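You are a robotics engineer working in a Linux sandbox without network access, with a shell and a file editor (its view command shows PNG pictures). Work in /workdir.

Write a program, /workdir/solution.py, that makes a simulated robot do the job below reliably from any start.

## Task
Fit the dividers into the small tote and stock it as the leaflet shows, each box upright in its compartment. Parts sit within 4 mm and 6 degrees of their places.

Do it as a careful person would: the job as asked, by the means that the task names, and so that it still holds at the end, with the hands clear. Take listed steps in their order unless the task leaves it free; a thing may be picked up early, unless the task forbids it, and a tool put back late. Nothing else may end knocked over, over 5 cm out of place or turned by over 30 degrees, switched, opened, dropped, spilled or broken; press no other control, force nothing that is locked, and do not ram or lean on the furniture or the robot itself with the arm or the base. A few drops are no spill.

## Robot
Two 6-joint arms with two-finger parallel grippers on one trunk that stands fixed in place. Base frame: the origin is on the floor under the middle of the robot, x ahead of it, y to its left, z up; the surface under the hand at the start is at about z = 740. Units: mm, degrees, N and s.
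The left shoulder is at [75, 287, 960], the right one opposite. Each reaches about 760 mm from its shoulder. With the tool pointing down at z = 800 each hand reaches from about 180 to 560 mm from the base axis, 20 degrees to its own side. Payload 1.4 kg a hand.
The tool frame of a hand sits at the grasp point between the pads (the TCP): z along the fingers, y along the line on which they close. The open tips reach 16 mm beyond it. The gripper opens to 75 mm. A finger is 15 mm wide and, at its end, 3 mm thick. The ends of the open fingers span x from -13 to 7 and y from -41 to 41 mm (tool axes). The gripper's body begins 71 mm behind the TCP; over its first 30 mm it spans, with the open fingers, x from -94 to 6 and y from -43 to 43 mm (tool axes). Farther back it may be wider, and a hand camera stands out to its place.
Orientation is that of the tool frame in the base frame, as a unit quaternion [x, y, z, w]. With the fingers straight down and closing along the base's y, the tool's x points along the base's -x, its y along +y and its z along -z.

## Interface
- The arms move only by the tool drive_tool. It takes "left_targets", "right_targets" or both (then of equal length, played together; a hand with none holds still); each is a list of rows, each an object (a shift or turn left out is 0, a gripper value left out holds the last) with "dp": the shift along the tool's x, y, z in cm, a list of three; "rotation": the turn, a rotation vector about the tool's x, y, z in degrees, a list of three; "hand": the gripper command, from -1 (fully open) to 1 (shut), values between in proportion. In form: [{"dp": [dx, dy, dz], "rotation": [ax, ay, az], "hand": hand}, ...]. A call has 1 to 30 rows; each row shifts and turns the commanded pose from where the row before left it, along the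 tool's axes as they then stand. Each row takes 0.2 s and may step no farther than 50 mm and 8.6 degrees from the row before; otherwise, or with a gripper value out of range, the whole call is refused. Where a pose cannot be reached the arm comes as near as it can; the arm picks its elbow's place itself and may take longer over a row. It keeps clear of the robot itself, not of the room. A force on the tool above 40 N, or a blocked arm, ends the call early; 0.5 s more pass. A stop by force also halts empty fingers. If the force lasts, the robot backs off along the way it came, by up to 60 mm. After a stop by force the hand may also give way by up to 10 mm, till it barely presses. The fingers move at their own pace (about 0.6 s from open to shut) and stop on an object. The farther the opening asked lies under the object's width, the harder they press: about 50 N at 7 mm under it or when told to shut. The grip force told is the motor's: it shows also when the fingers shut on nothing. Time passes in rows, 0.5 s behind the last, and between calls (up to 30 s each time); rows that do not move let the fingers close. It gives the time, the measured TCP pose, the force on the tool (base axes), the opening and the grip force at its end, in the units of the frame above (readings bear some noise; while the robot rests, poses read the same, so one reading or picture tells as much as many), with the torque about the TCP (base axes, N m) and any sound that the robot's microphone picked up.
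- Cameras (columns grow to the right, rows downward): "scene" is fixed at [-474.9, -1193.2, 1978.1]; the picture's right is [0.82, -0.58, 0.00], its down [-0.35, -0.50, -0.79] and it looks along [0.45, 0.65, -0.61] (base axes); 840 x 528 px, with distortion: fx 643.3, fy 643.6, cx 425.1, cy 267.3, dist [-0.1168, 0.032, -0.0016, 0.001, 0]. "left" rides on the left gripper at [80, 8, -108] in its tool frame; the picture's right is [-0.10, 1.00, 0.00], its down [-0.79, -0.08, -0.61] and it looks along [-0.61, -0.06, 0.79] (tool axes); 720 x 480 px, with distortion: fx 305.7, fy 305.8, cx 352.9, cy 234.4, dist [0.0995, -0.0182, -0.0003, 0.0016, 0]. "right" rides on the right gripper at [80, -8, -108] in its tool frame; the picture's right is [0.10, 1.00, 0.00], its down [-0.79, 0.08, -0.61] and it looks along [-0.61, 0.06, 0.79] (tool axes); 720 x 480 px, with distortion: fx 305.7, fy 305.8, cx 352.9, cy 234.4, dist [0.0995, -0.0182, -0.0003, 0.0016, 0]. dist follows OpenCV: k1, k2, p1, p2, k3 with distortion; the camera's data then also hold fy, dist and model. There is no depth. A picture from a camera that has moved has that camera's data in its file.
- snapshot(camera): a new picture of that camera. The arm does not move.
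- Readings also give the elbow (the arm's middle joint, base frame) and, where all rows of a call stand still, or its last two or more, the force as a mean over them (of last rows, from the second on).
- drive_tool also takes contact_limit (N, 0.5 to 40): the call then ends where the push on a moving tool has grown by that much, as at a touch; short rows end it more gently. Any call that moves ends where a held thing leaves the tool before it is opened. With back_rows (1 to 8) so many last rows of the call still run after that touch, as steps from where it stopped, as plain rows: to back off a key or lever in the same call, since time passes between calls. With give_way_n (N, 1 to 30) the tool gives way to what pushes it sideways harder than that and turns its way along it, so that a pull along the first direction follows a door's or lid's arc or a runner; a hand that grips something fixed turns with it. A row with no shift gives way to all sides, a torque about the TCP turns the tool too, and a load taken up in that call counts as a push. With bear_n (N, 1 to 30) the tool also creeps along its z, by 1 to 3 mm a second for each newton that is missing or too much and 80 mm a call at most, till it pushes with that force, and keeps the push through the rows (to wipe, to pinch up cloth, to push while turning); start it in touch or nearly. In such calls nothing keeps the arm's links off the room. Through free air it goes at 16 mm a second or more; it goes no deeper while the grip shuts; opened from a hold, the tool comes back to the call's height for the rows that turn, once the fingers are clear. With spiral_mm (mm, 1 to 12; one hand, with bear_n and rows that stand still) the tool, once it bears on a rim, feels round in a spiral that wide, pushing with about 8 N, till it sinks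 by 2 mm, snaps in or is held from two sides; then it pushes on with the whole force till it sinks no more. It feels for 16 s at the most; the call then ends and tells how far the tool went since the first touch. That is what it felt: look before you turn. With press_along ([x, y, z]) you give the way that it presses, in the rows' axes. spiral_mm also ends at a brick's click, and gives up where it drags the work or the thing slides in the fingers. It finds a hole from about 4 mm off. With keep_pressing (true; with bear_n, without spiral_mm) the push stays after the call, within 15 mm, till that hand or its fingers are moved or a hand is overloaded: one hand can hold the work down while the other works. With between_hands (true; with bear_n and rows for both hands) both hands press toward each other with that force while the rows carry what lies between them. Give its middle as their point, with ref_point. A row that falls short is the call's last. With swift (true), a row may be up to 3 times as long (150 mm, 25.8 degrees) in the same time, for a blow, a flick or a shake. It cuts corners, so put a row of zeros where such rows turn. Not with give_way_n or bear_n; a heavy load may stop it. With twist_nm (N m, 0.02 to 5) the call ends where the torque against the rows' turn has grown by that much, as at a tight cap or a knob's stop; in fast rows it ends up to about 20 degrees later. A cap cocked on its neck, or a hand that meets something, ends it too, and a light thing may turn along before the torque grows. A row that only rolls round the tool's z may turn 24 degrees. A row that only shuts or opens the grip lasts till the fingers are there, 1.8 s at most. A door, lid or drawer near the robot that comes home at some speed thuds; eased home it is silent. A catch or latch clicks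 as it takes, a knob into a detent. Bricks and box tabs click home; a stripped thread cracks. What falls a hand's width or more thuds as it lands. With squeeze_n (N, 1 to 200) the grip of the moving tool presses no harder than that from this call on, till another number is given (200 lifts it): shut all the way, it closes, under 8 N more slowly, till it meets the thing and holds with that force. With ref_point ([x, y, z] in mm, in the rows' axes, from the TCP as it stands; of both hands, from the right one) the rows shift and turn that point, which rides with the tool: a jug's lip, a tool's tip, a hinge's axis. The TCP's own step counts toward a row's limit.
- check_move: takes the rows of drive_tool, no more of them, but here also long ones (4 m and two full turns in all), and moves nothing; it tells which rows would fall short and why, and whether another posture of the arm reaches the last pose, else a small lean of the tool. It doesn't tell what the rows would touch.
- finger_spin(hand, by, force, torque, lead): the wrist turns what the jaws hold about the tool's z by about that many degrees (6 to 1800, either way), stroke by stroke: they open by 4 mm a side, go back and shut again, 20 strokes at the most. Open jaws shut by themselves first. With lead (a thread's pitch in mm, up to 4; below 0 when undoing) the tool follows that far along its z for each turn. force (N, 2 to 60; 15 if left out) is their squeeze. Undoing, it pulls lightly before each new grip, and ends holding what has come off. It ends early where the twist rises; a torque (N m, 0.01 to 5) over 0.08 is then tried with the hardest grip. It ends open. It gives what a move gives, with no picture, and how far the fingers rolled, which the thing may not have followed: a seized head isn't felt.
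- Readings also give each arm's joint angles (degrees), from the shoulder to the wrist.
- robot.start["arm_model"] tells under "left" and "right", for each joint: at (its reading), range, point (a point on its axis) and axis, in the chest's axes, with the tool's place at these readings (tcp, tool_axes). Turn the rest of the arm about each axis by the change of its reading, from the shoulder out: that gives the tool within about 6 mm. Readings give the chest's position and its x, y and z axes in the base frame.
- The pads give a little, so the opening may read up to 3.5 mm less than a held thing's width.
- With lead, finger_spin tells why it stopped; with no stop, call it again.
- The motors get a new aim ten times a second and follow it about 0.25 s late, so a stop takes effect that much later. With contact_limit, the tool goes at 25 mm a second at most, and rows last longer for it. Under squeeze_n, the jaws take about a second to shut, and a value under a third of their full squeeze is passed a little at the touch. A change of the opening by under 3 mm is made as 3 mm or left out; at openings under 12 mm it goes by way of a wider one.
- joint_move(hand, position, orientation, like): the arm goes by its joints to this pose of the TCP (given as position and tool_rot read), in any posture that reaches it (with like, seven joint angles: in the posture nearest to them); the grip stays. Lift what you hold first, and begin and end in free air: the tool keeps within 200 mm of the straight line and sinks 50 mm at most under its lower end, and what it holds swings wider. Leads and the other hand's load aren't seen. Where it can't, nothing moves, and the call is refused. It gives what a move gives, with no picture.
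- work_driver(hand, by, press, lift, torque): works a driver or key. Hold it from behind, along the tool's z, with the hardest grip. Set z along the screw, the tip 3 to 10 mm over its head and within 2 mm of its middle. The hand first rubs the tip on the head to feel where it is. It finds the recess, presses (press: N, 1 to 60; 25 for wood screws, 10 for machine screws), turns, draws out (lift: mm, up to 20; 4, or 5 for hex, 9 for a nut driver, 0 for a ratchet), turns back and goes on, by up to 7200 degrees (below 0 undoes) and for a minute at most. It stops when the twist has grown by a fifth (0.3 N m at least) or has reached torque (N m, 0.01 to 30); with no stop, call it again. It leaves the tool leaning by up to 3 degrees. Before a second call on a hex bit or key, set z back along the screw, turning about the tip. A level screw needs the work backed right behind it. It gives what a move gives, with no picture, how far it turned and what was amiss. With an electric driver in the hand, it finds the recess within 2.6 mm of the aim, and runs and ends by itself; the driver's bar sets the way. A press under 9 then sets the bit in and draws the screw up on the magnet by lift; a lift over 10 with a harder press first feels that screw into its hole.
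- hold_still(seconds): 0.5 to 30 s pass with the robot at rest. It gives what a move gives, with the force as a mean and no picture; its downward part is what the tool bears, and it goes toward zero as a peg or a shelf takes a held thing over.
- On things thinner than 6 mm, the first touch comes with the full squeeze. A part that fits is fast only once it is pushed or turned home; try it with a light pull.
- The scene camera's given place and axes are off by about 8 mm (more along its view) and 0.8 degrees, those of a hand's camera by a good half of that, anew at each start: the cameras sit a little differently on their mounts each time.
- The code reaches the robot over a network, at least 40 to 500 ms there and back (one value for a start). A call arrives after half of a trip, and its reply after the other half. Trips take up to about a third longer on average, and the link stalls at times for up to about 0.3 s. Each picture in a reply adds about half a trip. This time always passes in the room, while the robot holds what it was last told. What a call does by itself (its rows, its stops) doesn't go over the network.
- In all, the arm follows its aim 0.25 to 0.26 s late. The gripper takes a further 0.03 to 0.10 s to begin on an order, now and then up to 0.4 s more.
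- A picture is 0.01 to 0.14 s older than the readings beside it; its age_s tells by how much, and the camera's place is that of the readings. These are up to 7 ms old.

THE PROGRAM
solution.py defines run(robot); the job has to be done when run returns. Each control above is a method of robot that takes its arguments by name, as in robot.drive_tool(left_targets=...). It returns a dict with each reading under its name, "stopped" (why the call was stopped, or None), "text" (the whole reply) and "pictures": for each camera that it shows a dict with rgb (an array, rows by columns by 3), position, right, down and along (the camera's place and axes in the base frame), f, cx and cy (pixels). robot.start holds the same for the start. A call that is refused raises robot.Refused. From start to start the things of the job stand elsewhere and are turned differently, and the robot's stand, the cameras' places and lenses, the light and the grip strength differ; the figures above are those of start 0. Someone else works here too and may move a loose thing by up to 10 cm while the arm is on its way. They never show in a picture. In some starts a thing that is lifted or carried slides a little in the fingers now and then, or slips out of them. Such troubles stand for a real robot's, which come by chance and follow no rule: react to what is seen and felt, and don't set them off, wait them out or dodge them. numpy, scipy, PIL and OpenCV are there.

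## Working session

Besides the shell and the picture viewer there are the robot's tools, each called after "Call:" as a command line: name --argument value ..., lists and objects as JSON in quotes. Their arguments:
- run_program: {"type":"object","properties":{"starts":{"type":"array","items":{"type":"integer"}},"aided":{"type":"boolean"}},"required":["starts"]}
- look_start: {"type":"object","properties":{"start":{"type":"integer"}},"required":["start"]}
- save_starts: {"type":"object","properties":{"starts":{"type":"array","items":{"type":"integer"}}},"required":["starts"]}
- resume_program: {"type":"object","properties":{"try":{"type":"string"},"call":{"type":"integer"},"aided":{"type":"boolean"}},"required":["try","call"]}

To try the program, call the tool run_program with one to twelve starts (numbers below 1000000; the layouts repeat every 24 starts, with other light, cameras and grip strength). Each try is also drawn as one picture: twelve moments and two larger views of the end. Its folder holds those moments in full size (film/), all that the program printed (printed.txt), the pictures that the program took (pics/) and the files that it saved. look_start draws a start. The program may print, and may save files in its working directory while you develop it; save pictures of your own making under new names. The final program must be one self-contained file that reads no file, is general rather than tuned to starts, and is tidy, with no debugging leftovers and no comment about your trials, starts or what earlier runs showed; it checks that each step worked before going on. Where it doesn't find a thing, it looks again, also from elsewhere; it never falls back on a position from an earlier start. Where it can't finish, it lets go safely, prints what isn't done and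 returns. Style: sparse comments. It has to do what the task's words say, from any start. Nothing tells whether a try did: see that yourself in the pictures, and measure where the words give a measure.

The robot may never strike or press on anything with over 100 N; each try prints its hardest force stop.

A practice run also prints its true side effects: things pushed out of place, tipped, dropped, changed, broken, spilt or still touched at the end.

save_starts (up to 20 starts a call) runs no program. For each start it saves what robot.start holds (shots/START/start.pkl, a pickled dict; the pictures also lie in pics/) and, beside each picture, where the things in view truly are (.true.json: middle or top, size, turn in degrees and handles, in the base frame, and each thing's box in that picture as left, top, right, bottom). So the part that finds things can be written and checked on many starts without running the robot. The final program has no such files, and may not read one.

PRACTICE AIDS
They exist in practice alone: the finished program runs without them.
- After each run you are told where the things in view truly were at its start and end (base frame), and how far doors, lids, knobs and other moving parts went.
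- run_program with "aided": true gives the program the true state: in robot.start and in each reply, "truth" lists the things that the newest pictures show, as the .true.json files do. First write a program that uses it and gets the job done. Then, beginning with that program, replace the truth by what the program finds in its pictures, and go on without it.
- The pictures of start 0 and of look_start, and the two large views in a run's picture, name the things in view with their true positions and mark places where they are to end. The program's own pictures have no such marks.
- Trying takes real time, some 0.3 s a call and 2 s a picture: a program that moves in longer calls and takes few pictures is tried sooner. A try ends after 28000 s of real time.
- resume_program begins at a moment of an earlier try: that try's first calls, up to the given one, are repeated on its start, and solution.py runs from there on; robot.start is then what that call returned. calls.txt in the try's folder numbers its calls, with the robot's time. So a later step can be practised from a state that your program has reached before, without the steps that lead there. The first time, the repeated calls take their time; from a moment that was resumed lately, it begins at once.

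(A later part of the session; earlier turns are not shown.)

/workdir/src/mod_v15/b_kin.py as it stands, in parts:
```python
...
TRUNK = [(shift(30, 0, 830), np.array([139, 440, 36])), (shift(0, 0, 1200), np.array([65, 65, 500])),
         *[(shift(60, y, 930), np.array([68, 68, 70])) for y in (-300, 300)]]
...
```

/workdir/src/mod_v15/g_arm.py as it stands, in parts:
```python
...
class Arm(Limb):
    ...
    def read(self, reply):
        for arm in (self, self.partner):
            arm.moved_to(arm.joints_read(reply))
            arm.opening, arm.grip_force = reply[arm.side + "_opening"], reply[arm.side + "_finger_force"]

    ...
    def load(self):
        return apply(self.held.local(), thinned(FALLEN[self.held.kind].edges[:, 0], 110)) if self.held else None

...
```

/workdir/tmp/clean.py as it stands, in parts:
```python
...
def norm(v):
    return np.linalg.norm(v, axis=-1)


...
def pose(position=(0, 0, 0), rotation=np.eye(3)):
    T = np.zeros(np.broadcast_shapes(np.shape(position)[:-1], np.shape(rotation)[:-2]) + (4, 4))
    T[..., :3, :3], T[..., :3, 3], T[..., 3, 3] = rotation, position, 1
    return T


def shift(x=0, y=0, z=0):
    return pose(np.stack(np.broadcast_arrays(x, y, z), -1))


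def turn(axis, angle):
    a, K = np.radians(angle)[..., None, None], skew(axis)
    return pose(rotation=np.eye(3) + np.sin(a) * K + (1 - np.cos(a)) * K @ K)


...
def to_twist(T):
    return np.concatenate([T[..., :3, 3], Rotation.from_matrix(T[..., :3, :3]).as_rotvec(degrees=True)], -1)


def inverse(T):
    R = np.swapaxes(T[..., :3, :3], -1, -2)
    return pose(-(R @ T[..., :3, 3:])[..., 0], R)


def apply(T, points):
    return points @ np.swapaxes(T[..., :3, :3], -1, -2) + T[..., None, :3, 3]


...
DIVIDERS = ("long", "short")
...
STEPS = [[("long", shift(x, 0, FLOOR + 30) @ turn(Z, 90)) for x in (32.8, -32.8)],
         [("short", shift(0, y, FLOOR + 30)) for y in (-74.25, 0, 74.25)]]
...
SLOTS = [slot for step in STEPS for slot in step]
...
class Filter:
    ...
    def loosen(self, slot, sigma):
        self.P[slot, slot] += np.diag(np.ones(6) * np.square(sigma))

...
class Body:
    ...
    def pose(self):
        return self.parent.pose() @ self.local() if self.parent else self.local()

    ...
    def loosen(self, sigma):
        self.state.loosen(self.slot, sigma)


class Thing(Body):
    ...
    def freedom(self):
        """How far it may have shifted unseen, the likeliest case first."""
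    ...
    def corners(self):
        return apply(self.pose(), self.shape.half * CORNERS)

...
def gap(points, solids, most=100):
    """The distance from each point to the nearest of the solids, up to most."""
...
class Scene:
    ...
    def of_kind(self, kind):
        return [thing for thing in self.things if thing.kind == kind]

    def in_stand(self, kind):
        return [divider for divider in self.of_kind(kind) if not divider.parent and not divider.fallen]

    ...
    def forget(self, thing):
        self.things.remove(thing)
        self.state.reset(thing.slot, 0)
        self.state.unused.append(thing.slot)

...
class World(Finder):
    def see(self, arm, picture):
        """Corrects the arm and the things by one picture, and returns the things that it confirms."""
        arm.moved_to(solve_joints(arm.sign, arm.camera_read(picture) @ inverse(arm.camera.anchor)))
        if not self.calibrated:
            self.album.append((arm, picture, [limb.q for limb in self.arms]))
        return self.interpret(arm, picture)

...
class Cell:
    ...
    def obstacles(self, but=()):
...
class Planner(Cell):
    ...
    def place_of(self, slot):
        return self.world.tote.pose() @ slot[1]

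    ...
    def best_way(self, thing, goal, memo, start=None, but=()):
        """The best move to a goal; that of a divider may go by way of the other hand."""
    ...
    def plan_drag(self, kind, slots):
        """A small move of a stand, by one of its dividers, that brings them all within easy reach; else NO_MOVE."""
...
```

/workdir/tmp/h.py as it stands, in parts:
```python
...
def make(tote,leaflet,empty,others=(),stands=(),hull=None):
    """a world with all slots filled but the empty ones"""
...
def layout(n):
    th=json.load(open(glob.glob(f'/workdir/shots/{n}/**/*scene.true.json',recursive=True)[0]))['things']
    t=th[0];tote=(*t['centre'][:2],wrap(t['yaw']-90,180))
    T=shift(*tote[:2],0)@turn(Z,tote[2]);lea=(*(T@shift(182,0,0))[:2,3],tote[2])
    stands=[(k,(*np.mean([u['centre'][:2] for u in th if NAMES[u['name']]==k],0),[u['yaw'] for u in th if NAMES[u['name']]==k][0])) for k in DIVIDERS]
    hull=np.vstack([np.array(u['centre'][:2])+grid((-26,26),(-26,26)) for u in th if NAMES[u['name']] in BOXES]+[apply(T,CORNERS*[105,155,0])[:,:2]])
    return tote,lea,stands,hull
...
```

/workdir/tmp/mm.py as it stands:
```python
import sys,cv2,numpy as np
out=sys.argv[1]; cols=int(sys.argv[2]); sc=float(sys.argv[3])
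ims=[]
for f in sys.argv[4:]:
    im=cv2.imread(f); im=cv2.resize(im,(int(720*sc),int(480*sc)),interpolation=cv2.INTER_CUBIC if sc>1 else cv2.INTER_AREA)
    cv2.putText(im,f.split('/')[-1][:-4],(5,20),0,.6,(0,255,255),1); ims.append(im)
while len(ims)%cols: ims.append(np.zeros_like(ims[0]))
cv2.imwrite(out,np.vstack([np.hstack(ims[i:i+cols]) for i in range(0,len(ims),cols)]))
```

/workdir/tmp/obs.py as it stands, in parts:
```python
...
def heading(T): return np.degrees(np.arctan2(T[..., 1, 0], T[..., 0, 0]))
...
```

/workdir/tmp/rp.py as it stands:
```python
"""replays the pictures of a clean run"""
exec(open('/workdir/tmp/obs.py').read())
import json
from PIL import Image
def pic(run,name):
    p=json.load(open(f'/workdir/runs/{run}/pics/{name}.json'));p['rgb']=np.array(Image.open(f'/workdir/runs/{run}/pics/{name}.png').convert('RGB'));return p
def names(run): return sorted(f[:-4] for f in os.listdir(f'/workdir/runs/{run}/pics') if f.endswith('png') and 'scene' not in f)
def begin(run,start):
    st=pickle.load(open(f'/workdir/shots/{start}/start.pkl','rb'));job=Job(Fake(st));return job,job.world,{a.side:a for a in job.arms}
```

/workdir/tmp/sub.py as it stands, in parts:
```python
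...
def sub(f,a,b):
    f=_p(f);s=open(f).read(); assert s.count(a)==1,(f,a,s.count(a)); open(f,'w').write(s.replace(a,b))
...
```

```bash
cd /workdir; ls runs/036_start240; ls runs/036_start240/film; grep -n "TRUNK" mod/*.py; cat mod/i_plan.py
```

```text
calls.txt
film
film.png
pics
printed.txt
solution.py
00_0s.png
01_54s.png
02_128s.png
03_222s.png
04_375s.png
05_543s.png
06_845s.png
07_1119s.png
08_1390s.png
09_1723s.png
10_2010s.png
11_2458s.png
mod/b_kin.py:10:TRUNK = [(shift(30, 0, 830), np.array([139, 440, 36])), (shift(0, 0, 1200), np.array([65, 65, 500])),
mod/d_view.py:49:    for T, half in (*solids, TRUNK[0]):
mod/g_arm.py:131:                 gap(self.ball_centres(read)[:, hand], TRUNK) - radii[hand] + 10,
mod/g_arm.py:132:                 gap(apply(read[:, 6], slight), TRUNK, 35)]
# ---------------------------------------------------------------- planning

Move = collections.namedtuple("Move", "cost arm thing grasp goal handover", defaults=[False])
NO_MOVE = Move(np.inf, None, None, None, None)
EASY, HARD, LAST_RESORT = 15, 40, 90
PITCHES = (-20, -10, 0, 10, 20, 30, 37, 44, 51, 58)
SKEWS = ((0, 0), (-1, 0), (1, 0), (0, -1), (0, 1))


def cheapest(moves):
    return min([NO_MOVE, *moves], key=lambda move: move.cost)


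def grasps_from_above(pitches, alongs, levels, scale):
    """Tool poses whose fingertips reach down to the levels, and what speaks against each."""
    pitch, along, level = grid(pitches, alongs, levels).T
    tip = 15 * np.cos(np.radians(pitch)) + 6 * abs(np.sin(np.radians(pitch)))
    return shift(along, 0, level + tip) @ pointing(0, pitch), (along / scale) ** 2 + (pitch / 20) ** 2


def grasps_of(kind, any_side=False):
    """Tool poses in a thing's frame, and what speaks against each."""
    half = SHAPES[kind].half
    if kind in BOXES:
        grasps, costs = grasps_from_above((*PITCHES, 65, 71), (0, -6, -12, -17), [half[2] - 22], 6)
        more, extra = grasps_from_above(range(-90, 91, 9), (-14, 0, 14), (-8, 6, 18), 6)
        shallow = more[:, 0, 3] * more[:, 0, 2] < 1e-6
        more, extra = more[shallow], 3 + extra[shallow] / 10 + abs(more[shallow, 2, 3]) / 30
    else:
        alongs = np.arange(24 - half[0], half[0] - 22, 7)
        grasps, costs = grasps_from_above((-40, -30, *PITCHES), alongs, [half[2] - 22], 28)
        more, extra = grasps_from_above(range(-20, 41, 10), alongs[::2], (-3, -8), 28)
        more, extra = turn(X, 90) @ more, 12 + 2 * extra
    if not any_side:
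        return grasps, costs
    grasps, costs = np.concatenate([grasps, more]), np.concatenate([costs, extra])
    return np.concatenate([grasps, turn(X, 180) @ grasps]), np.tile(costs, 2)


def skewed(grasps, roll, yaw):
    """The grasps of a box, turned about its length and across it as far as the open fingers allow."""
    pivots = shift(z=(grasps @ shift(x=-8))[:, 2, 3])
    return turn(Z, 18 * roll) @ pivots @ turn(X, 17 * yaw) @ inverse(pivots) @ grasps


def crowding(grasps):
    """What speaks against a grasp of a divider if the other hand is to take it by the middle."""
    hand = apply(grasps, np.array([(0, 0, 0), (-94, 0, -60), (90, 0, -120)]))[..., 0]
    return (np.maximum(45 - (hand * np.sign(hand[..., :1])).min(-1), 0) / 14) ** 2


def openings_for(kind, grasp):
    """How far the fingers may open beside a thing, the widest first."""
    width = 2 * abs(grasp[..., :3, 1]) @ SHAPES[kind].half
    return np.minimum(width[..., None] + (23, 18, 14, 10), 75)


class Planner(Cell):
    def __init__(self, robot):
        super().__init__(robot)
        self.setbacks, self.errand, self.first_stands = [], None, {}

    def place_of(self, slot):
        return self.world.tote.pose() @ slot[1]

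    def occupant(self, slot):
        """The thing that stands in a slot, well or not."""
        for thing in self.world.of_kind(slot[0]):
            twist = misfit(thing.kind, thing.pose(), self.place_of(slot))
            if not thing.held and norm(twist[:3]) < 20 and norm(twist[3:]) < 25:
                return thing
        return None

    def loose(self):
        placed = [self.occupant(slot) for slot in SLOTS]
        return [thing for thing in self.world.things if thing not in placed and thing.kind in (*BOXES, *DIVIDERS)]

    def strain(self, arm, thing, T, grasps, rise, but=(), least=1):
        """What it costs to have the thing at T, for each grasp and like turn; infinite where it cannot be."""
        tools = T @ turns_of(thing.kind) @ grasps[:, None]
        rises = pose(way_out(tools)[:, :, None] * np.array([[0], [45], [rise]]))
        joints = arm.joints_for(rises @ tools[:, :, None])
        margin = joint_margin(joints).min(-1)
        able = margin > least + 2
        cost = np.where(able, np.maximum(12 - margin, 0) / 2, np.inf)
        eyes = (rises @ tools[:, :, None] @ arm.camera.local())[..., :3, 3]
        cost += 8 * hidden(eyes, T[None, :3, 3], []).any((-2, -1))
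        if self.world.over_tote(T[:3, 3]):  # an outstretched arm is unsteady
            cost[able] += (np.maximum(62 - joints[able][..., 2].min(-1), 0) / (11 if thing.kind in BOXES else 7)) ** 2
        if able.any():
            openings = openings_for(thing.kind, inverse(T) @ tools[able])[:, -1].repeat(2)
            room = arm.clearance(joints[able][:, :2].reshape(-1, 6), self.obstacles(but=[thing, *but]),
                                 openings, between=thing.solids(T)).reshape(-1, 2).min(1)
            cost[able] += np.where(room > least, np.maximum(7 - room, 0), np.inf)
        for limb, tool in self.setbacks:
            if limb is arm:
                off = inverse(tool) @ tools
                turned = 3 - np.trace(off[..., :3, :3], 0, -2, -1)
                cost += 12 * np.exp(-(norm(off[..., :3, 3]) / 30) ** 2 - 12 * turned)
        return cost

    def best_move(self, thing, goal, memo, start=None, but=(), rise=88):
        """The cheapest way to bring a thing to a goal in one hold, as if the things in but were not there.

        Without a goal, it is the best hold for a handover. A box that cannot be taken squarely is taken askew.
        """
        skews = SKEWS[:1 if thing.kind in DIVIDERS or start is not None else 5 if thing.fallen else 3]
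        start = thing.pose() if start is None else start
        any_side = thing.fallen and (start[2, 2] < 0.95 or goal is None or goal[2, 2] < 0.95)
        grasps, costs = grasps_of(thing.kind, any_side)

        def strain(arm, T, height, least=1, skew=SKEWS[0]):
            key = (arm, thing, T.tobytes(), height, skew, any_side, *but)
            if key not in memo:
                memo[key] = self.strain(arm, thing, T, skewed(grasps, *skew), height, but, least)
            return memo[key]

        best = Move(np.inf, None, thing, None, goal)
        for skew, arm in itertools.product(skews, self.arms):
            risk = (LAST_RESORT if thing.fallen else 18) * any(skew)
            if best.cost < risk + 18 * any(skew):
                break
            picks = strain(arm, start, 45, -3 if thing.fallen and thing.kind in DIVIDERS else 1, skew)
            total = picks.min(1) + risk + costs * (1 + 0.6 * any(skew))
            if total.min() < best.cost:
                total += crowding(grasps) - 0.6 * costs if goal is None else strain(arm, goal, rise).min(1)
                k = np.argmin(total)
                if total[k] < best.cost:
                    grasp = turns_of(thing.kind)[np.argmin(picks[k])] @ skewed(grasps, *skew)[k]
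                    best = Move(total[k], arm, thing, grasp, goal)
        return best

    def best_way(self, thing, goal, memo, start=None, but=()):
        """The best move to a goal; that of a divider may go by way of the other hand."""
        move = self.best_move(thing, goal, memo, start, but)
        if thing.kind in DIVIDERS and move.cost > 22:
            pick = self.best_move(thing, None, memo, start, but)
            if pick.cost + 22 < move.cost:
                return pick._replace(cost=pick.cost + 22, goal=goal, handover=True)
        return move

    def free_spots(self, box, near, away=None, lying=False):
        """Poses on the table with room around them for a box, the handiest first."""
        spots = grid(range(200, 581, 15), range(-560, 501, 15), [TABLE + 10])
        spots = spots[self.world.on_ground(spots, 20 + 20 * lying)]
        room = gap(spots, self.obstacles(but=[box]))
        free = (room > 52 + 18 * lying) & ~self.world.over_tote(spots)
        if away is not None:
            free &= norm(spots[:, :2] - away) > 230
        spots, room = spots[free], room[free]
        spots = spots[np.argsort(norm(spots[:, :2] - near) - 3 * room + RNG.uniform(0, 120, len(spots)))][:60]
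        return (shift(spots[:, 0], spots[:, 1], TABLE + box.shape.half[0 if lying else 2])
                @ turn(Z, RNG.uniform(-180, 180, len(spots))) @ turn(Y, 90 * lying))

    def relay(self, box, goal, stops, memo):
        """The first of two moves that bring a box to its goal by way of one of the stops."""
        found = []
        for stop in stops:
            first = self.best_move(box, stop, memo)
            cost = first.cost + 9 + (self.best_move(box, goal, memo, stop).cost if first.arm else 0)
            found += [first._replace(cost=cost)] * int(cost < np.inf)
            if len(found) > 5:
                break
        return cheapest(found)

    def detour(self, box, goal, memo):
        """The first move of a way over the table; a lying box may have to be turned before it can be stood up."""
        near = (goal + box.pose())[:2, 3] * [0.3, 0.5]
        stops = self.free_spots(box, near)
        best = self.relay(box, goal, stops, memo)
        for stop in stops[:8 * box.fallen]:
            if best.cost > LAST_RESORT:
                best = cheapest([best, self.relay(box, stop, self.free_spots(box, near, lying=True)[:30], memo)])
        return best

    def unblock(self, thing, goal, memo):
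        """A move that takes away the box that hinders a thing most."""
        def cost(but):
            return self.best_way(thing, None if thing.fallen else goal, memo, but=but).cost

        spot, found = thing.pose()[:2, 3], []
        for box in self.loose():
            if box.kind in BOXES and box is not thing and min(norm(box.pose()[:2, 3] - [spot, goal[:2, 3]])) < 220:
                if cost([box]) + 6 < cost([]):
                    away = cheapest(self.best_move(box, stop, memo)
                                    for stop in self.free_spots(box, box.pose()[:2, 3], spot)[:12])
                    found.append(away._replace(cost=away.cost + cost([box]) + 6 + HARD * thing.fallen))
        return cheapest(found)

    def assign(self, slots, memo):
        """A direct move for each of the slots; what has fallen is not left out."""
        moves = []
        for kind in dict.fromkeys(kind for kind, _ in slots):
            goals = [self.place_of(slot) for slot in slots if slot[0] == kind]
            things = [thing for thing in self.loose() if thing.kind == kind]
            table = [[self.best_way(thing, goal, memo) for thing in things] for goal in goals]
            moves += min(([row[k] for row, k in zip(table, order)]
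                          for order in itertools.permutations(range(len(things)), min(len(goals), len(things)))),
                         key=lambda chosen: sum(min(move.cost, HARD) - 2 * HARD * move.thing.fallen for move in chosen))
        return moves

    def plan(self, slots):
        """The next move: for what has fallen, or else for the slot that is hardest to fill."""
        memo = {}
        for move in sorted(self.assign(slots, memo), key=lambda move: (not move.thing.fallen, -move.cost)):
            if move.cost > EASY:
                move = cheapest([move, self.unblock(move.thing, move.goal, memo),
                                 self.detour(move.thing, move.goal, memo) if move.thing.kind in BOXES else NO_MOVE])
            if move.arm:
                return move
        return NO_MOVE

    def plan_drag(self, kind, slots):
        """A small move of a stand, by one of its dividers, that brings them all within easy reach; else NO_MOVE."""
        dividers = self.world.in_stand(kind)
        (place, half), memo, others = self.world.stands[kind], {}, self.obstacles(but=[kind, *dividers])
        first = nearest_turn(kind, place, self.first_stands.setdefault(kind, place))
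        points = np.vstack([apply(place, grid(*[np.linspace(-1, 1, 9)] * 2, [1]) * half)]
                           + [apply(divider.pose(), divider.shape.edges[::3, 0]) for divider in dividers])

        def cost_after(D, divider):
            return min(self.best_way(divider, self.place_of(slot), memo, D @ divider.pose(), dividers).cost
                       for slot in slots)

        dividers.sort(key=lambda divider: -cost_after(np.eye(4), divider))
        best = NO_MOVE._replace(cost=min(cost_after(np.eye(4), dividers[0]), 99) - 10 if dividers else 0)
        for _ in range(100 * (best.cost > 5)):
            twist = np.array([*turn(Z, RNG.uniform(0, 360))[:3, 0] * RNG.uniform(10, 38), 0, 0, RNG.uniform(-22, 22)])
            way = place @ from_twist(np.linspace(0.2, 1, 5)[:, None] * twist) @ inverse(place)
            total = to_twist(inverse(first) @ way[-1] @ place)
            if (norm(total[:3]) > 40 or abs(total[5]) > 24
                    or gap(apply(way, points), others).min() < min(8, gap(points, others).min())):
                continue
            cost = 0
            for divider in dividers:
                if cost < best.cost:
                    cost = max(cost, cost_after(way[-1], divider) + norm(twist) / 20)
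            for divider in dividers * int(cost < best.cost):
                move = self.best_move(divider, way[-1] @ divider.pose(), memo, but=dividers, rise=45)
                if cost + move.cost / 5 < best.cost:
                    best = move._replace(cost=cost + move.cost / 5)
        return best if best.arm else NO_MOVE

    def plan_handover(self, giver, goal):
        """The joints at which one arm offers its divider, and the grasp in which the other takes it."""
        divider, taker, solids, count = giver.held, giver.partner, self.obstacles(), 4000
        grasps, costs = grasps_of(divider.kind)
        costs = np.minimum(costs + self.strain(taker, divider, goal, grasps, 88).min(1),
                           HARD + 0.4 * costs + crowding(grasps))
        grasps = (turns_of(divider.kind) @ grasps[np.argsort(costs), None]).reshape(-1, 4, 4)
        back = shift(z=(0, -65))
        tools = (pose(RNG.uniform((240, -140, 900), (460, 140, 1050), (count, 3)))
                 @ pointing(RNG.uniform(-180, 180, count), RNG.uniform(0, 100, count))
                 @ turn(Z, RNG.uniform(-120, 120, count)))
        offers = giver.joints_for(tools[:, None] @ back)
        margins = joint_margin(offers).min(1)
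        offered, offers, margins = tools[margins > 12] @ divider.local(), offers[margins > 12], margins[margins > 12]
        for grasp in grasps:
            takes = taker.joints_for((offered @ grasp)[:, None] @ back)
            margin = np.minimum(margins, joint_margin(takes).min(1)) * ((offered @ grasp)[:, 2, 3] > CRUISE + 25)
            for k in np.argsort(-1 * (margin > 12) * (np.minimum(margin, 25) + 10 * offered[:, 2, 2]))[:3]:
                if (margin[k] > 12
                        and taker.clearance(takes[k], solids, 26, between=divider.solids(offered[k]),
                                            other=giver.bulk(offers[k, 0], loaded=False)).min() > 8
                        and giver.clearance(offers[k], solids, 75, other=taker.bulk(takes[k, 0])).min() > 0
                        and giver.clearance(offers[k, 0], [*solids, slab(828)], load=giver.load())[0] > 10):
                    return offers[k, 0], grasp
        raise Mishap(f"no way is found to hand the {divider.name} over")
```

```bash
cd /workdir; python tmp/mm.py tmp/m.png 2 1.0 runs/036_start240/pics/{030_left,036_right,039_right,042_right,052_right,057_right}.png
```

```text
(no output)
```

View /workdir/tmp/m.png

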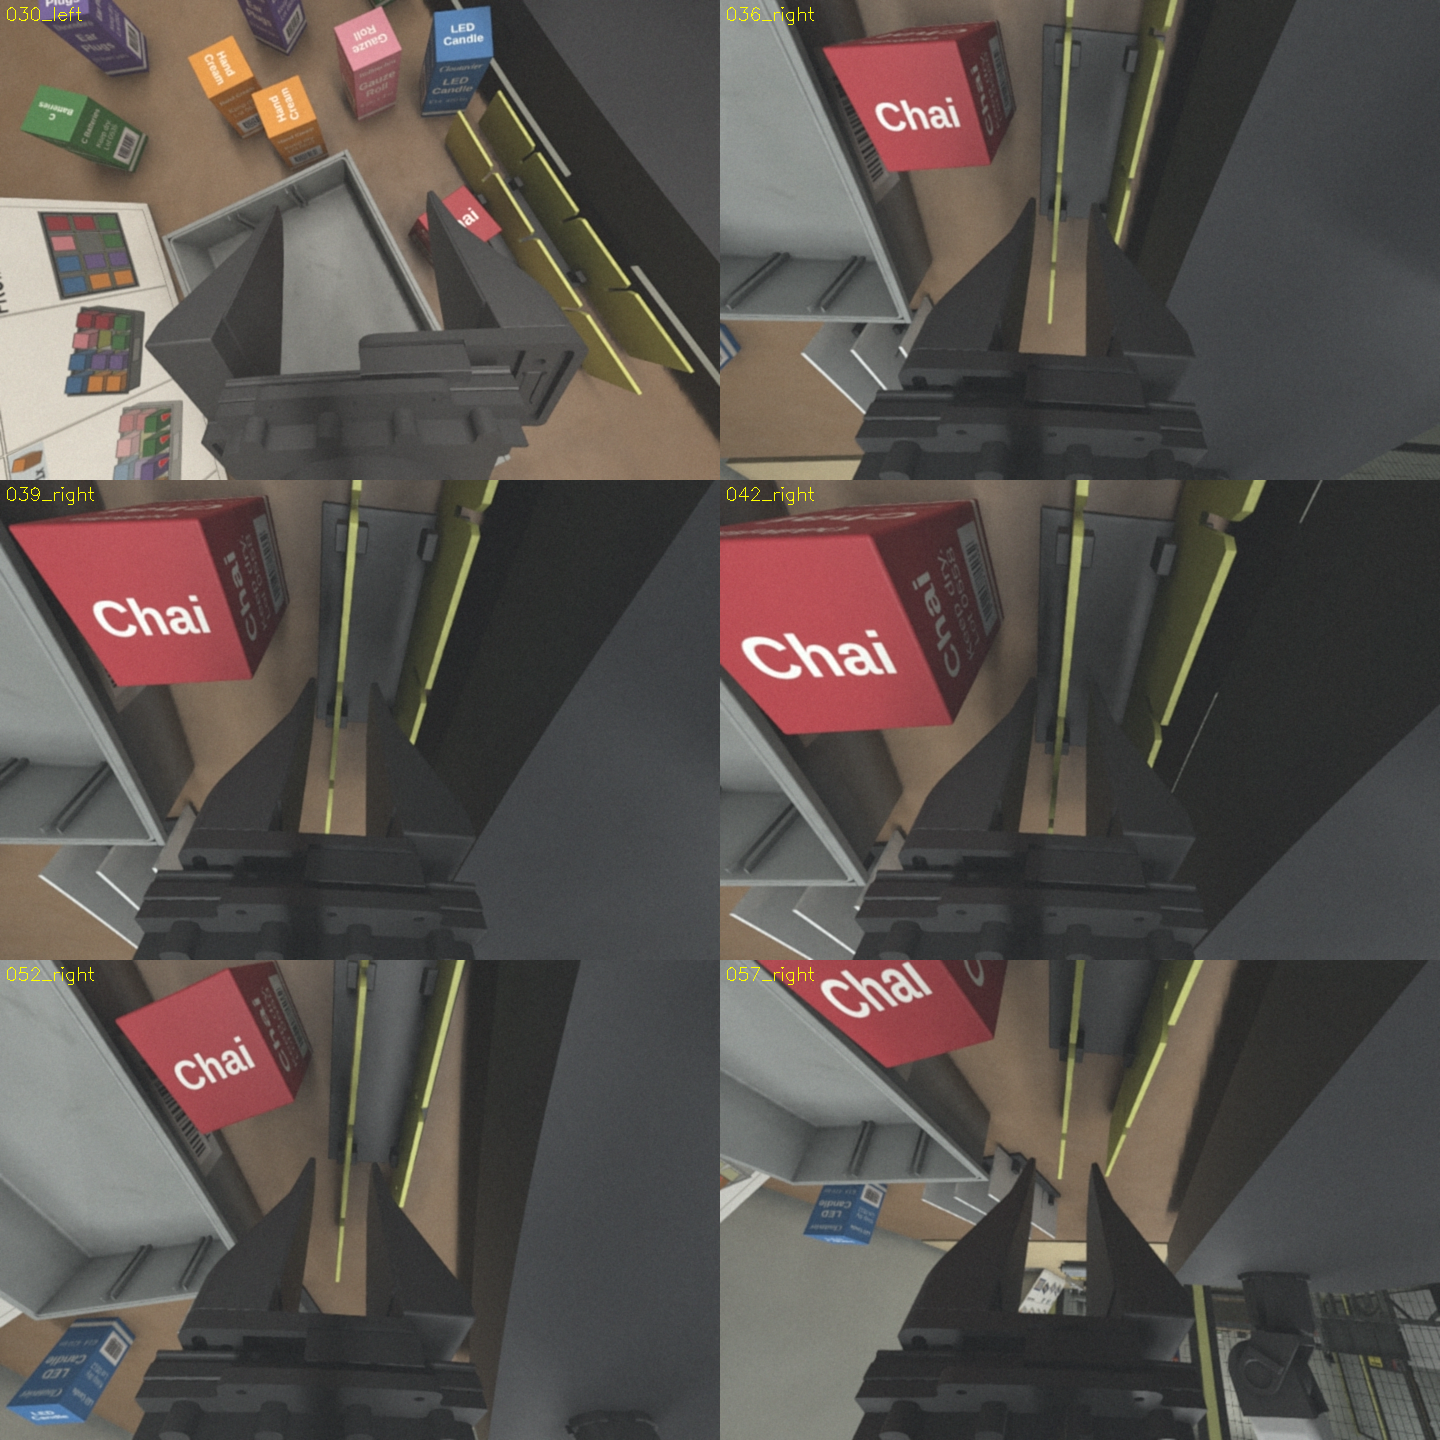

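```bash
cd /workdir; cat > tmp/rp3.py <<'EOF'
exec(open('/workdir/tmp/rp.py').read())
np.set_printoptions(precision=1,suppress=True,linewidth=200)
run='036_start240'
job=pickle.load(open('tmp/cache/rp240.pkl','rb'));w=job.world;A={a.side:a for a in job.arms}
for t in w.of_kind('long'): w.forget(t)
t=Thing(w.state,'long',w.tote,SLOTS[0][1],0);t.loosen(t.freedom()[0]);w.things.append(t)
d=Thing(w.state,'long',None,shift(202.5,-22,776)@turn(Z,-105),(4,4,2,6,2,2));w.things.append(d)
A['right'].opening=27
for nm in ['115_right','123_left','130_right','134_left','140_left','110_right','115_right','123_left','130_right']:
    arm=A[nm[4:]];d.loosen((1,1,1,2,.5,.5))
    w.notes=[];sh=w.see(arm,pic(run,nm))
    print(nm,sh.get(d),to_twist(inverse(shift(202.5,-22,776)@turn(Z,-105))@d.pose()),d.corners()[:,0].min().round(1),gap(apply(d.pose(),d.shape.edges[:,0]),TRUNK).min().round(1))
EOF
time python tmp/rp3.py; sed -n 1,20p mod/b_kin.py; cat mod/g_arm.py
```

```text
115_right 0.7662337662337663 [ 0.5  0.   0.7 -4.1  0.1 -0.3] 160.4 -5.0
123_left 0.9611650485436893 [ 0.6 -0.6  0.5 -4.5 -0.  -0.2] 159.7 -5.0
130_right 0.8802083333333334 [ 0.5  0.   1.  -3.8 -0.1 -0.3] 160.5 -5.1
134_left 0.76 [ 0.2 -0.2  1.  -3.7 -0.2 -0.3] 160.4 -5.3
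140_left 0.6666666666666666 [ 0.2 -0.1  0.9 -3.9 -0.2 -0.3] 160.4 -5.0
110_right 0.8666666666666667 [ 0.1  0.6  1.  -3.8 -0.2 -0.2] 161.3 -4.3
115_right 0.8195876288659794 [ 0.3  0.4  1.  -4.1 -0.1 -0.2] 161.1 -4.2
123_left 0.9514563106796117 [ 0.5 -0.5  0.8 -4.6 -0.1 -0.2] 159.7 -5.2
130_right 0.8802083333333334 [ 0.5  0.   1.2 -3.8 -0.1 -0.3] 160.5 -5.1
# ---------------------------------------------------------------- the arms' build

LOW = np.array([-148, -88, 22, -88, 2, -118.0])
HIGH = np.array([173, 118, 175, 88, 178, 118.0])
TCP = shift(44, 0, 166.3)
FRICTION = np.array([0.27, 0.85, 0.62, 0.5, 0.38, 0.35])
AXES = np.array([Z, Y, Y, Y, X, Z])
MASSES = [(1.3, (0, 0, 132)), (1.0, (-30, 0, 122)), (0.45, (0, 0, 37)), (0.35, (0, 0, 0)), (0.7, (8, 0, 70))]
# What the robot keeps clear of by its own readings: its plate, its column and the arms' feet.
TRUNK = [(shift(30, 0, 830), np.array([139, 440, 36])), (shift(0, 0, 1200), np.array([65, 65, 500])),
         *[(shift(60, y, 930), np.array([68, 68, 70])) for y in (-300, 300)]]


def joint_axes(sign):
    return AXES * np.array([sign, 1, 1, 1, sign, sign])[:, None]


def link_frames(sign, q):
    """The frames behind each joint; sign is 1 for the right arm and -1 for the left."""
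    steps = [(60, -300 * sign, 960), (20, 0, 0), (0, 0, 264), (-60, 0, 245), (0, 0, 74), (0, 0, 0)]
# ---------------------------------------------------------------- moving

DITHER = np.outer([*np.linspace(2.4, 0.7, 20) * (-1) ** np.arange(20), 0], FRICTION * [1, 1, -1, 1, 1, 1])
SAG = 1.4 * FRICTION * [0, 1, 1, 0, 0, 0]  # by how much shoulder and elbow may hang on their way
CRUISE = 868
PARKED = np.array([-35, -12, 105, 70, 90, 0.0])


def way_out(T):
    """The direction in which open fingers come and go: upward along their pads, or else straight back."""
    straight = (abs(T[..., 2, 1:2]) > 0.5) | (T[..., 2, 3:] > CRUISE)
    return np.where(straight, -T[..., :3, 2], unit(Z - T[..., 2, 1:2] * T[..., :3, 1]))


class Mishap(Exception):
    """A step did not go as planned; the job takes stock and goes on."""


class Arm(Limb):
    def __init__(self, robot, state, side):
        super().__init__(state, side, robot.start)
        self.robot, self.grip_force, self.partner, self.sees = robot, 0, None, set()
        self.aim, self.bias, self.rows_since_sync = self.q, np.zeros(6), np.inf

    def read(self, reply):
        for arm in (self, self.partner):
            arm.moved_to(arm.joints_read(reply))
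            arm.opening, arm.grip_force = reply[arm.side + "_opening"], reply[arm.side + "_finger_force"]

    def send(self, rows, **options):
        for k in range(0, len(rows), 30):
            try:
                reply = self.robot.drive_tool(**{self.side + "_targets": rows[k:k + 30]}, **options)
                self.read(reply)
                trouble = reply["stopped"] or next((key for key in reply if "out of reach" in key), None)
            except self.robot.Refused as refusal:
                trouble = f"refused: {refusal}"
            if trouble:
                self.aim, self.bias, self.rows_since_sync = self.q, np.zeros(6), np.inf
                raise Mishap(f"{self.side} arm: {trouble}")
        self.rows_since_sync += len(rows)

    def resync(self):
        """Makes the commanded pose known: rows only add to it, and their errors add up."""
        T = forward(self.sign, self.aim)
        with contextlib.suppress(self.robot.Refused):
            self.read(self.robot.joint_move(hand=self.side, position=T[:3, 3].tolist(),
                                            orientation=Rotation.from_matrix(T[:3, :3]).as_quat().tolist(),
                                            like=np.insert(self.aim, 2, 0).tolist()))
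            self.rows_since_sync = 0

    def drive(self, waypoints, speed=40, **options):
        """Goes through joint waypoints, in rows of at most speed mm."""
        if self.rows_since_sync == np.inf:
            self.resync()
        path = [self.aim]
        for q in waypoints:
            way = forward(self.sign, np.linspace(path[-1], q, 9))
            steps = to_twist(inverse(way[:-1]) @ way[1:])
            count = 8 * max(norm(steps[:, :3]).max() / speed, norm(steps[:, 3:]).max() / min(speed / 5, 8))
            path += list(np.linspace(path[-1], q, 1 + max(1, int(np.ceil(count))))[1:])
        poses = forward(self.sign, np.array(path))
        self.aim = path[-1]
        self.send([{"dp": (step[:3] / 10).tolist(), "rotation": step[3:].tolist()}
                   for step in to_twist(inverse(poses[:-1]) @ poses[1:])], **options)

    def set_opening(self, opening, **options):
        self.send([{"hand": float(np.clip(1 - opening / 37.5, -1, 1))}, {}], **options)

    def reach(self, T):
        q = self.joints_for(T)
        if np.min(joint_margin(q)) < -0.5:
            raise Mishap(f"out of the {self.side} arm's reach")
        return q

    def raised(self, T, height, direction=Z):
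        """The pose off T by that height, or as far as the arm reaches."""
        rises = pose(np.outer(np.linspace(0, height, 25), direction)) @ T
        return rises[np.cumprod(joint_margin(self.joints_for(rises[1:])) > 2).sum()]

    def glide(self, T, speed=15, dither=DITHER, free=True, **options):
        """Goes in a straight line, leading each joint by its friction, and comes to rest there."""
        start = self.pose()
        twist = to_twist(inverse(start) @ T)
        count = int(np.ceil(max(norm(twist[:3]) / speed, norm(twist[3:]) * 5 / speed, 1)))
        line = np.vstack([self.q, self.reach(start @ from_twist(np.arange(1, count + 1)[:, None] / count * twist))])
        lead = FRICTION * np.clip(np.diff(line, axis=0) / 0.2, -1, 1) * 0.8
        self.drive([*(line[1:] + lead + self.bias), *(line[-1] + self.bias + dither)], **options)
        if len(dither) and free:
            self.learn(line[-1])

    def settle(self, T, free=True):
        """Shakes the joints free of their friction at a pose nearby."""
        q = self.reach(T)
        self.drive(q + self.bias + DITHER)
        if free:
            self.learn(q)

    def learn(self, q):
        """Takes a miss in free air into the bias; less of what mere friction may explain."""
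        def limited(change, most):
            twist = to_twist(inverse(forward(self.sign, q)) @ forward(self.sign, q + change))
            return change * most / max(norm(twist[:3]), 6 * norm(twist[3:]), most)

        miss = limited(q - self.q, 18)
        self.bias = limited(self.bias + 0.9 * miss - 0.45 * np.clip(miss, -0.4 * FRICTION, 0.4 * FRICTION), 35)

    def lift(self, height, direction=Z, speed=15):
        self.glide(self.raised(self.pose(), height, direction), speed, DITHER[:0])

    def withdraw(self):
        """Takes the open fingers away from what stands between them; straight up if that way is barred."""
        self.bias, direction = np.zeros(6), way_out(self.pose())
        try:
            self.lift(26, direction, 8)
            self.lift(max(CRUISE - self.pose()[2, 3], 35), direction)
        except Mishap:
            note("WITHDRAW barred")
            self.lift(max(CRUISE + 10 - self.pose()[2, 3], 20), Z, 8)

    def clearance(self, q, solids, opening=None, load=None, between=(), other=None):
        """The room in mm around the arm at each row of joints; the fingers may touch the solids between them."""
        q, opening = np.atleast_2d(q), self.opening if opening is None else opening
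        fingers = [finger_points(opening, side) for side in (-1, 1)]
        slight = np.concatenate(fingers if load is None else [*fingers, load], -2)
        true, read = self.frames(q), with_tool(link_frames(self.sign, q))
        centres, points = self.ball_centres(true), apply(true[:, 6], slight)
        radii, hand = self.balls[:, 3] + np.where(self.links < 3, 10, 4), self.links > 2
        rooms = [np.minimum(gap(centres, [*solids, *between]), centres[..., 2] - TABLE) - radii,
                 np.minimum(gap(points, solids, 35), points[..., 2] - TABLE),
                 gap(self.ball_centres(read)[:, hand], TRUNK) - radii[hand] + 10,
                 gap(apply(read[:, 6], slight), TRUNK, 35)]
        if other is not None:
            rooms.append((norm(centres[:, :, None] - other[:, :3]) - other[:, 3]).min(2) - radii - 15)
            rooms.append((norm(points[:, ::3, None] - other[:, :3]) - other[:, 3]).min(2) - 15)
        return np.hstack(rooms).min(1)

    def load(self):
        return apply(self.held.local(), thinned(FALLEN[self.held.kind].edges[:, 0], 110)) if self.held else None

    def bulk(self, q=None, loaded=True):
        """Balls (x, y, z, radius) that take in the arm and, with the smallest radius, its fingers and load."""
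        frames = self.frames(self.q if q is None else q)
        slight = np.vstack([finger_points(self.opening, side)[::4] for side in (-1, 1)]
                           + ([self.load()[::2]] if self.held and loaded else []))
        return np.vstack([np.column_stack([self.ball_centres(frames), self.balls[:, 3]]),
                          np.column_stack([apply(frames[6], slight), np.full(len(slight), 4)])])

    def route(self, goal, solids, other):
        """Joint waypoints that keep the arm and its load clear on the way to the goal, or None."""
        def room(q):
            return np.min([self.clearance(q + sag, solids, load=self.load(), other=other) for sag in (0, SAG)], 0)

        ends = np.array([self.q, goal])
        tools, rooms = self.pose(ends), room(ends)

        def free(a, b):
            way = np.linspace(a, b, 2 + int(abs(b - a).max() / 3))
            off = norm(self.pose(way)[:, None, :3, 3] - tools[:, :3, 3])
            return (room(way) >= np.minimum((rooms - 3 + 0.15 * off).min(1), 22)).all()

        if free(self.q, goal):
            return [goal]
        inward = (self.stand.anchor[:3, 3] - tools[:, :3, 3]) * [1, 1, 0]
        for attempt in [*range(200)] * 2:
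            raised = pose(inward * RNG.uniform(-0.002 * attempt, min(0.02 * attempt, 0.5), (2, 1))
                          + Z * RNG.uniform(20, 60 + 2 * attempt, (2, 1)))
            vias = self.joints_for(raised @ tools) + RNG.normal(size=(2, 6)) * max(attempt - 30, 0) / 8
            vias = np.clip(vias, LOW + 4, HIGH - 4)
            if joint_margin(vias).min() > 3 and free(self.q, vias[0]) and free(vias[1], goal):
                middle = vias.mean(0) + (PARKED - vias.mean(0)) * [0, 1, 1, 0, 0, 0] * RNG.uniform(0.2, 1)
                if free(*vias):
                    return [*vias, goal]
                if free(vias[0], middle) and free(middle, vias[1]):
                    return [vias[0], middle, vias[1], goal]
        return None


real	0m7.487s
user	0m7.195s
sys	0m0.128s
```

```bash
cd /workdir; cat tmp/h.py; cat tmp/sub.py; ls tmp/*.py; ls shots | tr '\n' ' '; grep -h "DRAG\|dragged" runs/03[0-5]*/log.txt | cut -c1-200
```

```text
exec(open('/workdir/tmp/obs.py').read())
_st=pickle.load(open('/workdir/tmp/st.pkl','rb'))
def make(tote,leaflet,empty,others=(),stands=(),hull=None):
    """a world with all slots filled but the empty ones"""
    job=Job(Fake(_st));w=job.world
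    def add(kind,parent,T,fallen=False):
        t=Thing(w.state,kind,parent,T,0,fallen);w.things.append(t);return t
    t=add('tote',None,shift(tote[0],tote[1],775)@turn(Z,tote[2]));add('leaflet',None,shift(leaflet[0],leaflet[1],868)@turn(Z,leaflet[2]))
    for k,(kind,L) in enumerate(SLOTS):
        if k not in empty: add(kind,t,L)
    for kind,T,f in others: add(kind,None,T,f)
    for kind,(x,y,a) in stands: w.stands[kind]=(shift(x,y,TABLE+11)@turn(Z,a),np.array([68,22*COUNTS[kind]-8,11]))
    w.ground=cv2.convexHull(np.float32(hull));w.surveyed=w.calibrated=True
    for a in job.arms: a.q=a.aim=PARKED.copy()
    return job
import json
def layout(n):
    th=json.load(open(glob.glob(f'/workdir/shots/{n}/**/*scene.true.json',recursive=True)[0]))['things']
    t=th[0];tote=(*t['centre'][:2],wrap(t['yaw']-90,180))
    T=shift(*tote[:2],0)@turn(Z,tote[2]);lea=(*(T@shift(182,0,0))[:2,3],tote[2])
    stands=[(k,(*np.mean([u['centre'][:2] for u in th if NAMES[u['name']]==k],0),[u['yaw'] for u in th if NAMES[u['name']]==k][0])) for k in DIVIDERS]
    hull=np.vstack([np.array(u['centre'][:2])+grid((-26,26),(-26,26)) for u in th if NAMES[u['name']] in BOXES]+[apply(T,CORNERS*[105,155,0])[:,:2]])
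    return tote,lea,stands,hull
def case(seed):
    """a box lying at random near the tote"""
    r=np.random.default_rng(seed);n=seed%24;tote,lea,stands,hull=layout(n)
    k=r.integers(5,16);kind=SLOTS[k][0];row=5+(4 if k>8 else 0)+(3 if k>11 else 0)
    empty=[j for j in range(row,16) if j>=k]
    job=make(tote,lea,empty,[],stands,hull);half=SHAPES[kind].half
    while True:
        p=apply(job.world.tote.pose(),np.array([[r.uniform(-220,130),r.uniform(-270,270),0]]))[0]
        T=shift(p[0],p[1],TABLE+26)@turn(Z,r.uniform(-180,180))@turn(Y,90)
        g=gap(apply(T,FALLEN[kind].edges[:,0]),job.obstacles()).min()
        if 0<g<45 and not job.world.over_tote(p) and p[0]>200: break
    box=Thing(job.world.state,kind,None,T,0,True);job.world.things.append(box)
    return job,box,SLOTS[k],g
def _p(f): return f if '/' in f else '/workdir/mod/'+f+('' if f.endswith('.py') else '.py')
def sub(f,a,b):
    f=_p(f);s=open(f).read(); assert s.count(a)==1,(f,a,s.count(a)); open(f,'w').write(s.replace(a,b))
def between(f,a,b,new):
    f=_p(f);s=open(f).read(); assert s.count(a)==1,(f,a,s.count(a)); i=s.index(a); j=s.index(b,i); open(f,'w').write(s[:i]+new+s[j:])
tmp/a.py
tmp/aim.py
tmp/an.py
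tmp/an2.py
tmp/an3.py
tmp/ba.py
tmp/c2.py
tmp/c3.py
tmp/calls.py
tmp/clean.py
tmp/col.py
tmp/col2.py
tmp/e.py
tmp/e1.py
tmp/e2.py
tmp/e3.py
tmp/e4.py
tmp/ed.py
tmp/far.py
tmp/far2.py
tmp/fin.py
tmp/fin2.py
tmp/fin3.py
tmp/fing.py
tmp/fing2.py
tmp/fing3.py
tmp/fr.py
tmp/geo.py
tmp/geo2.py
tmp/geo3.py
tmp/h.py
tmp/h1.py
tmp/hand0.py
tmp/hd.py
tmp/hd1.py
tmp/hd2.py
tmp/hd3.py
tmp/hd4.py
tmp/hd5.py
tmp/id1.py
tmp/id2.py
tmp/id3.py
tmp/ins.py
tmp/k1.py
tmp/k2.py
tmp/k3.py
tmp/k4.py
tmp/k5.py
tmp/k6.py
tmp/kin0.py
tmp/leaf.py
tmp/leaf2.py
tmp/lib.py
tmp/lib9.py
tmp/mm.py
tmp/mont.py
tmp/moved.py
tmp/o1.py
tmp/o2.py
tmp/o3.py
tmp/ob2.py
tmp/ob3.py
tmp/ob4.py
tmp/obs.py
tmp/ov.py
tmp/ov0.py
tmp/p1.py
tmp/p2.py
tmp/p3.py
tmp/p4.py
tmp/pic.py
tmp/probe1.py
tmp/q.py
tmp/reach.py
tmp/reach2.py
tmp/rel.py
tmp/rel2.py
tmp/replay.py
tmp/rim.py
tmp/rim1.py
tmp/rim2.py
tmp/rp.py
tmp/rp1.py
tmp/rp2.py
tmp/rp3.py
tmp/sc.py
tmp/sh1.py
tmp/sh2.py
tmp/sub.py
tmp/sv.py
tmp/t1.py
tmp/t10.py
tmp/t11.py
tmp/t12.py
tmp/t2.py
tmp/t3.py
tmp/t4.py
tmp/t5.py
tmp/t5_9.py
tmp/t6.py
tmp/t7.py
tmp/t8.py
tmp/t9.py
tmp/t_lie.py
tmp/tab.py
tmp/tr.py
tmp/unused.py
tmp/wb.py
tmp/wb2.py
tmp/x_drop.py
tmp/x_ident.py
tmp/zoom.py
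0 1 10 11 12 13 14 15 16 17 18 19 2 20 21 22 23 240 3 4 5 6 7 8 9 [ 11] DRAG long right 1.42 [   3.   -0.   23. -180.    0.    0.] [254.31  35.32 776.  ]
[ 14] dragged [-1.52 24.05  0.   -0.   -0.    1.58] [-2.68 27.8   0.    0.   -0.    1.53]
[ 11] DRAG long right 4.61 [ 11.   0.  23.   0. 180.   0.] [250.12 -40.74 776.  ]
[ 14] dragged [ -8.02 -11.6    0.     0.     0.   -14.71] [ -7.9  -14.1    0.    -0.    -0.   -14.58]
[ 70] DRAG short left 2.65 [ -2.   0.  23.   0. 180.   0.] [475.13 401.2  776.  ]
[ 73] dragged [  9.    22.28   0.    -0.     0.   -15.64] [  8.65  26.88   0.    -0.    -0.   -15.9 ]
[ 66] DRAG short left 2.05 [ -2.   0.  23.   0. 180.   0.] [469.19 375.54 776.01]
[ 69] dragged [ 7.52 -9.69  0.    0.   -0.   11.93] [  7.05 -13.46   0.    -0.     0.    12.07]
[ 57] DRAG short left 3.43 [ -2.   0.  23.   0. 180.   0.] [454.91 161.78 775.98]
[ 60] dragged [-8.48 14.03  0.   -0.   -0.    6.37] [-9.84 18.42  0.    0.    0.    5.99]
```

```bash
cd /workdir; cat > tmp/dr.py <<'EOF'
exec(open('/workdir/tmp/h.py').read())
np.set_printoptions(precision=1,suppress=True,linewidth=200)
def start(n):
    th=json.load(open(glob.glob(f'/workdir/shots/{n}/**/*scene.true.json',recursive=True)[0]))['things']
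    tote,lea,stands,hull=layout(n)
    others=[(NAMES[u['name']],shift(*u['centre'])@turn(Z,u['yaw']),False) for u in th[1:]]
    return make(tote,lea,range(16),others,stands,hull)
if __name__=='__main__':
  for n in map(int,sys.argv[2:]):
    for seed in range(int(sys.argv[1])):
        RNG=np.random.default_rng(seed);job=start(n);w=job.world;t0=time.time()
        for kind,step in zip(DIVIDERS,STEPS):
            divs=w.in_stand(kind)
            def costs(D): return [round(float(min(job.best_way(d,job.place_of(s),{},D@d.pose(),divs).cost for s in step)),1) for d in divs]
            def room(D): return round(float(min(gap(apply(D@d.pose(),d.shape.edges[:,0]),TRUNK).min() for d in divs)),1)
            mv=job.plan_drag(kind,step)
            if mv.arm:
                D=mv.goal@inverse(mv.thing.pose());P=w.stands[kind][0]
                print(n,seed,kind,costs(np.eye(4)),room(np.eye(4)),'->',costs(D),room(D),(D@P-P)[:2,3],heading(D).round(1),round(time.time()-t0),flush=True)
            elif seed==0: print(n,kind,costs(np.eye(4)),room(np.eye(4)),'no drag',flush=True)
EOF
(python tmp/dr.py 1 $(seq 0 11) > tmp/d1.txt &  python tmp/dr.py 1 $(seq 12 23) > tmp/d2.txt; wait); cat tmp/d1.txt tmp/d2.txt
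```

```text
0 0 long [inf, 0.2] 13.0 -> [1.1, 0.7] -12.0 [20.9  6.3] -20.8 23
0 short [0.7, 0.7, 0.7] 100.0 no drag
1 long [2.2, 2.2] 100.0 no drag
1 0 short [1.0, 1.0, inf] 100.0 -> [1.0, 1.0, 1.5] 100.0 [-15.7  -5. ] -19.7 10
2 long [0.1, 0.1] 82.5 no drag
2 0 short [1.0, 1.0, inf] 100.0 -> [1.0, 1.0, 1.0] 100.0 [-16.8 -13.7] 14.5 14
3 long [0.1, 0.0] 31.7 no drag
3 short [1.0, 1.0, 1.0] 100.0 no drag
4 long [1.0, 1.0] 41.7 no drag
4 short [0.3, 0.3, 0.3] 100.0 no drag
5 long [0.3, 0.3] 49.2 no drag
5 short [0.1, 0.1, 0.1] 100.0 no drag
6 long [0.7, 0.7] 73.7 no drag
6 short [2.3, 2.3, 2.3] 100.0 no drag
7 long [0.0, 0.0] 34.7 no drag
7 0 short [2.3, 2.3, 15.2] 100.0 -> [2.3, 2.3, 2.6] 100.0 [-10.2  -4. ] 10.1 18
8 long [4.2, 4.2] 100.0 no drag
8 short [2.3, 2.3, 3.1] 100.0 no drag
9 long [0.0, 0.0] 100.0 no drag
9 0 short [3.5, 3.5, inf] 100.0 -> [3.5, 3.5, 3.5] 100.0 [-17.8   6.3] 9.3 9
10 long [0.2, 0.2] 95.5 no drag
10 short [0.3, 0.3, 0.3] 100.0 no drag
11 long [0.0, 0.0] 99.0 no drag
11 short [3.4, 3.4, 3.4] 100.0 no drag
12 long [0.3, 0.3] 100.0 no drag
12 0 short [9.6, inf, inf] 100.0 -> [4.5, 4.5, 9.1] 100.0 [-32.5 -18.7] 20.1 8
13 long [3.4, 3.6] 100.0 no drag
13 0 short [3.2, 6.2, inf] 100.0 -> [3.5, 3.2, 3.5] 100.0 [-13.9  15.6] -16.1 8
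14 long [0.2, 0.2] 100.0 no drag
14 short [2.4, 2.4, 2.4] 100.0 no drag
15 long [0.3, 0.3] 36.8 no drag
15 short [0.3, 0.3, 0.3] 100.0 no drag
16 long [0.0, 0.0] 86.9 no drag
16 short [0.0, 0.0, 0.1] 100.0 no drag
17 long [1.1, 1.1] 71.3 no drag
17 short [0.9, 0.9, 0.9] 100.0 no drag
18 long [2.2, 2.2] 100.0 no drag
18 short [1.0, 1.0, 5.2] 100.0 no drag
19 long [1.0, 1.0] 89.7 no drag
19 short [0.6, 0.6, 7.9] 100.0 no drag
20 long [0.0, 0.0] 47.8 no drag
20 short [0.0, 0.0, 0.0] 100.0 no drag
21 long [0.3, 0.3] 67.7 no drag
21 short [0.3, 0.3, 0.3] 100.0 no drag
22 long [0.3, 0.3] 37.3 no drag
22 short [0.3, 0.3, 0.3] 100.0 no drag
23 0 long [inf, 0.0] 3.3 -> [0.0, 0.0] 30.3 [ 31.5 -13.2] 1.8 31
23 short [0.0, 0.0, 0.0] 100.0 no drag
```

```bash
cd /workdir; cat > tmp/e.py <<'EOF'
exec(open('tmp/sub.py').read())
sub('i_plan','''        (place, half), memo, others = self.world.stands[kind], {}, self.obstacles(but=[kind, *dividers])
''','''        (place, half), memo = self.world.stands[kind], {}
''')
sub('i_plan','''        def cost_after(D, divider):
''','''        def rooms(D):
            return np.array([gap(apply(D, points), solids, 8).min()
                             for solids in (self.obstacles(but=[kind, *dividers]), TRUNK)])

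        def cost_after(D, divider):
''')
sub('i_plan','''            if (norm(total[:3]) > 40 or abs(total[5]) > 24
                    or gap(apply(way, points), others).min() < min(8, gap(points, others).min())):
''','''            if norm(total[:3]) > 40 or abs(total[5]) > 24 or (rooms(way) < rooms(np.eye(4))).any():
''')
EOF
python tmp/e.py; (python tmp/dr.py 8 0 > tmp/d1.txt &  python tmp/dr.py 4 23 > tmp/d2.txt; wait); cat tmp/d1.txt tmp/d2.txt
```

```text
0 0 long [inf, 0.2] 13.0 -> [15.1, 0.2] 19.7 [12.3  7.1] -2.2 7
0 short [0.7, 0.7, 0.7] 100.0 no drag
0 1 long [inf, 0.2] 13.0 -> [12.0, 0.2] 22.1 [14.1 24.9] -1.9 8
0 2 long [inf, 0.2] 13.0 -> [13.2, 0.2] 16.6 [12.3 26. ] -3.4 7
0 3 long [inf, 0.2] 13.0 -> [9.9, 0.2] 8.8 [12.6 15.2] -6.7 8
0 4 long [inf, 0.2] 13.0 -> [22.2, 0.2] 23.8 [13.2 12.1] -0.9 7
0 5 long [inf, 0.2] 13.0 -> [12.5, 0.3] 11.3 [11.3  2.4] -5.1 7
0 7 long [inf, 0.2] 13.0 -> [17.5, 0.2] 20.1 [12.  12.2] -1.9 6
23 0 long [inf, 0.0] 3.3 -> [0.0, 0.0] 30.3 [ 31.5 -13.2] 1.8 11
23 short [0.0, 0.0, 0.0] 100.0 no drag
23 1 long [inf, 0.0] 3.3 -> [0.2, 0.0] 11.2 [ 27.7 -17.8] 8.1 13
23 2 long [inf, 0.0] 3.3 -> [0.0, 0.0] 17.6 [33.8 -8. ] 7.9 14
23 3 long [inf, 0.0] 3.3 -> [0.0, 0.0] 8.0 [28.7 11.2] 9.8 13
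```

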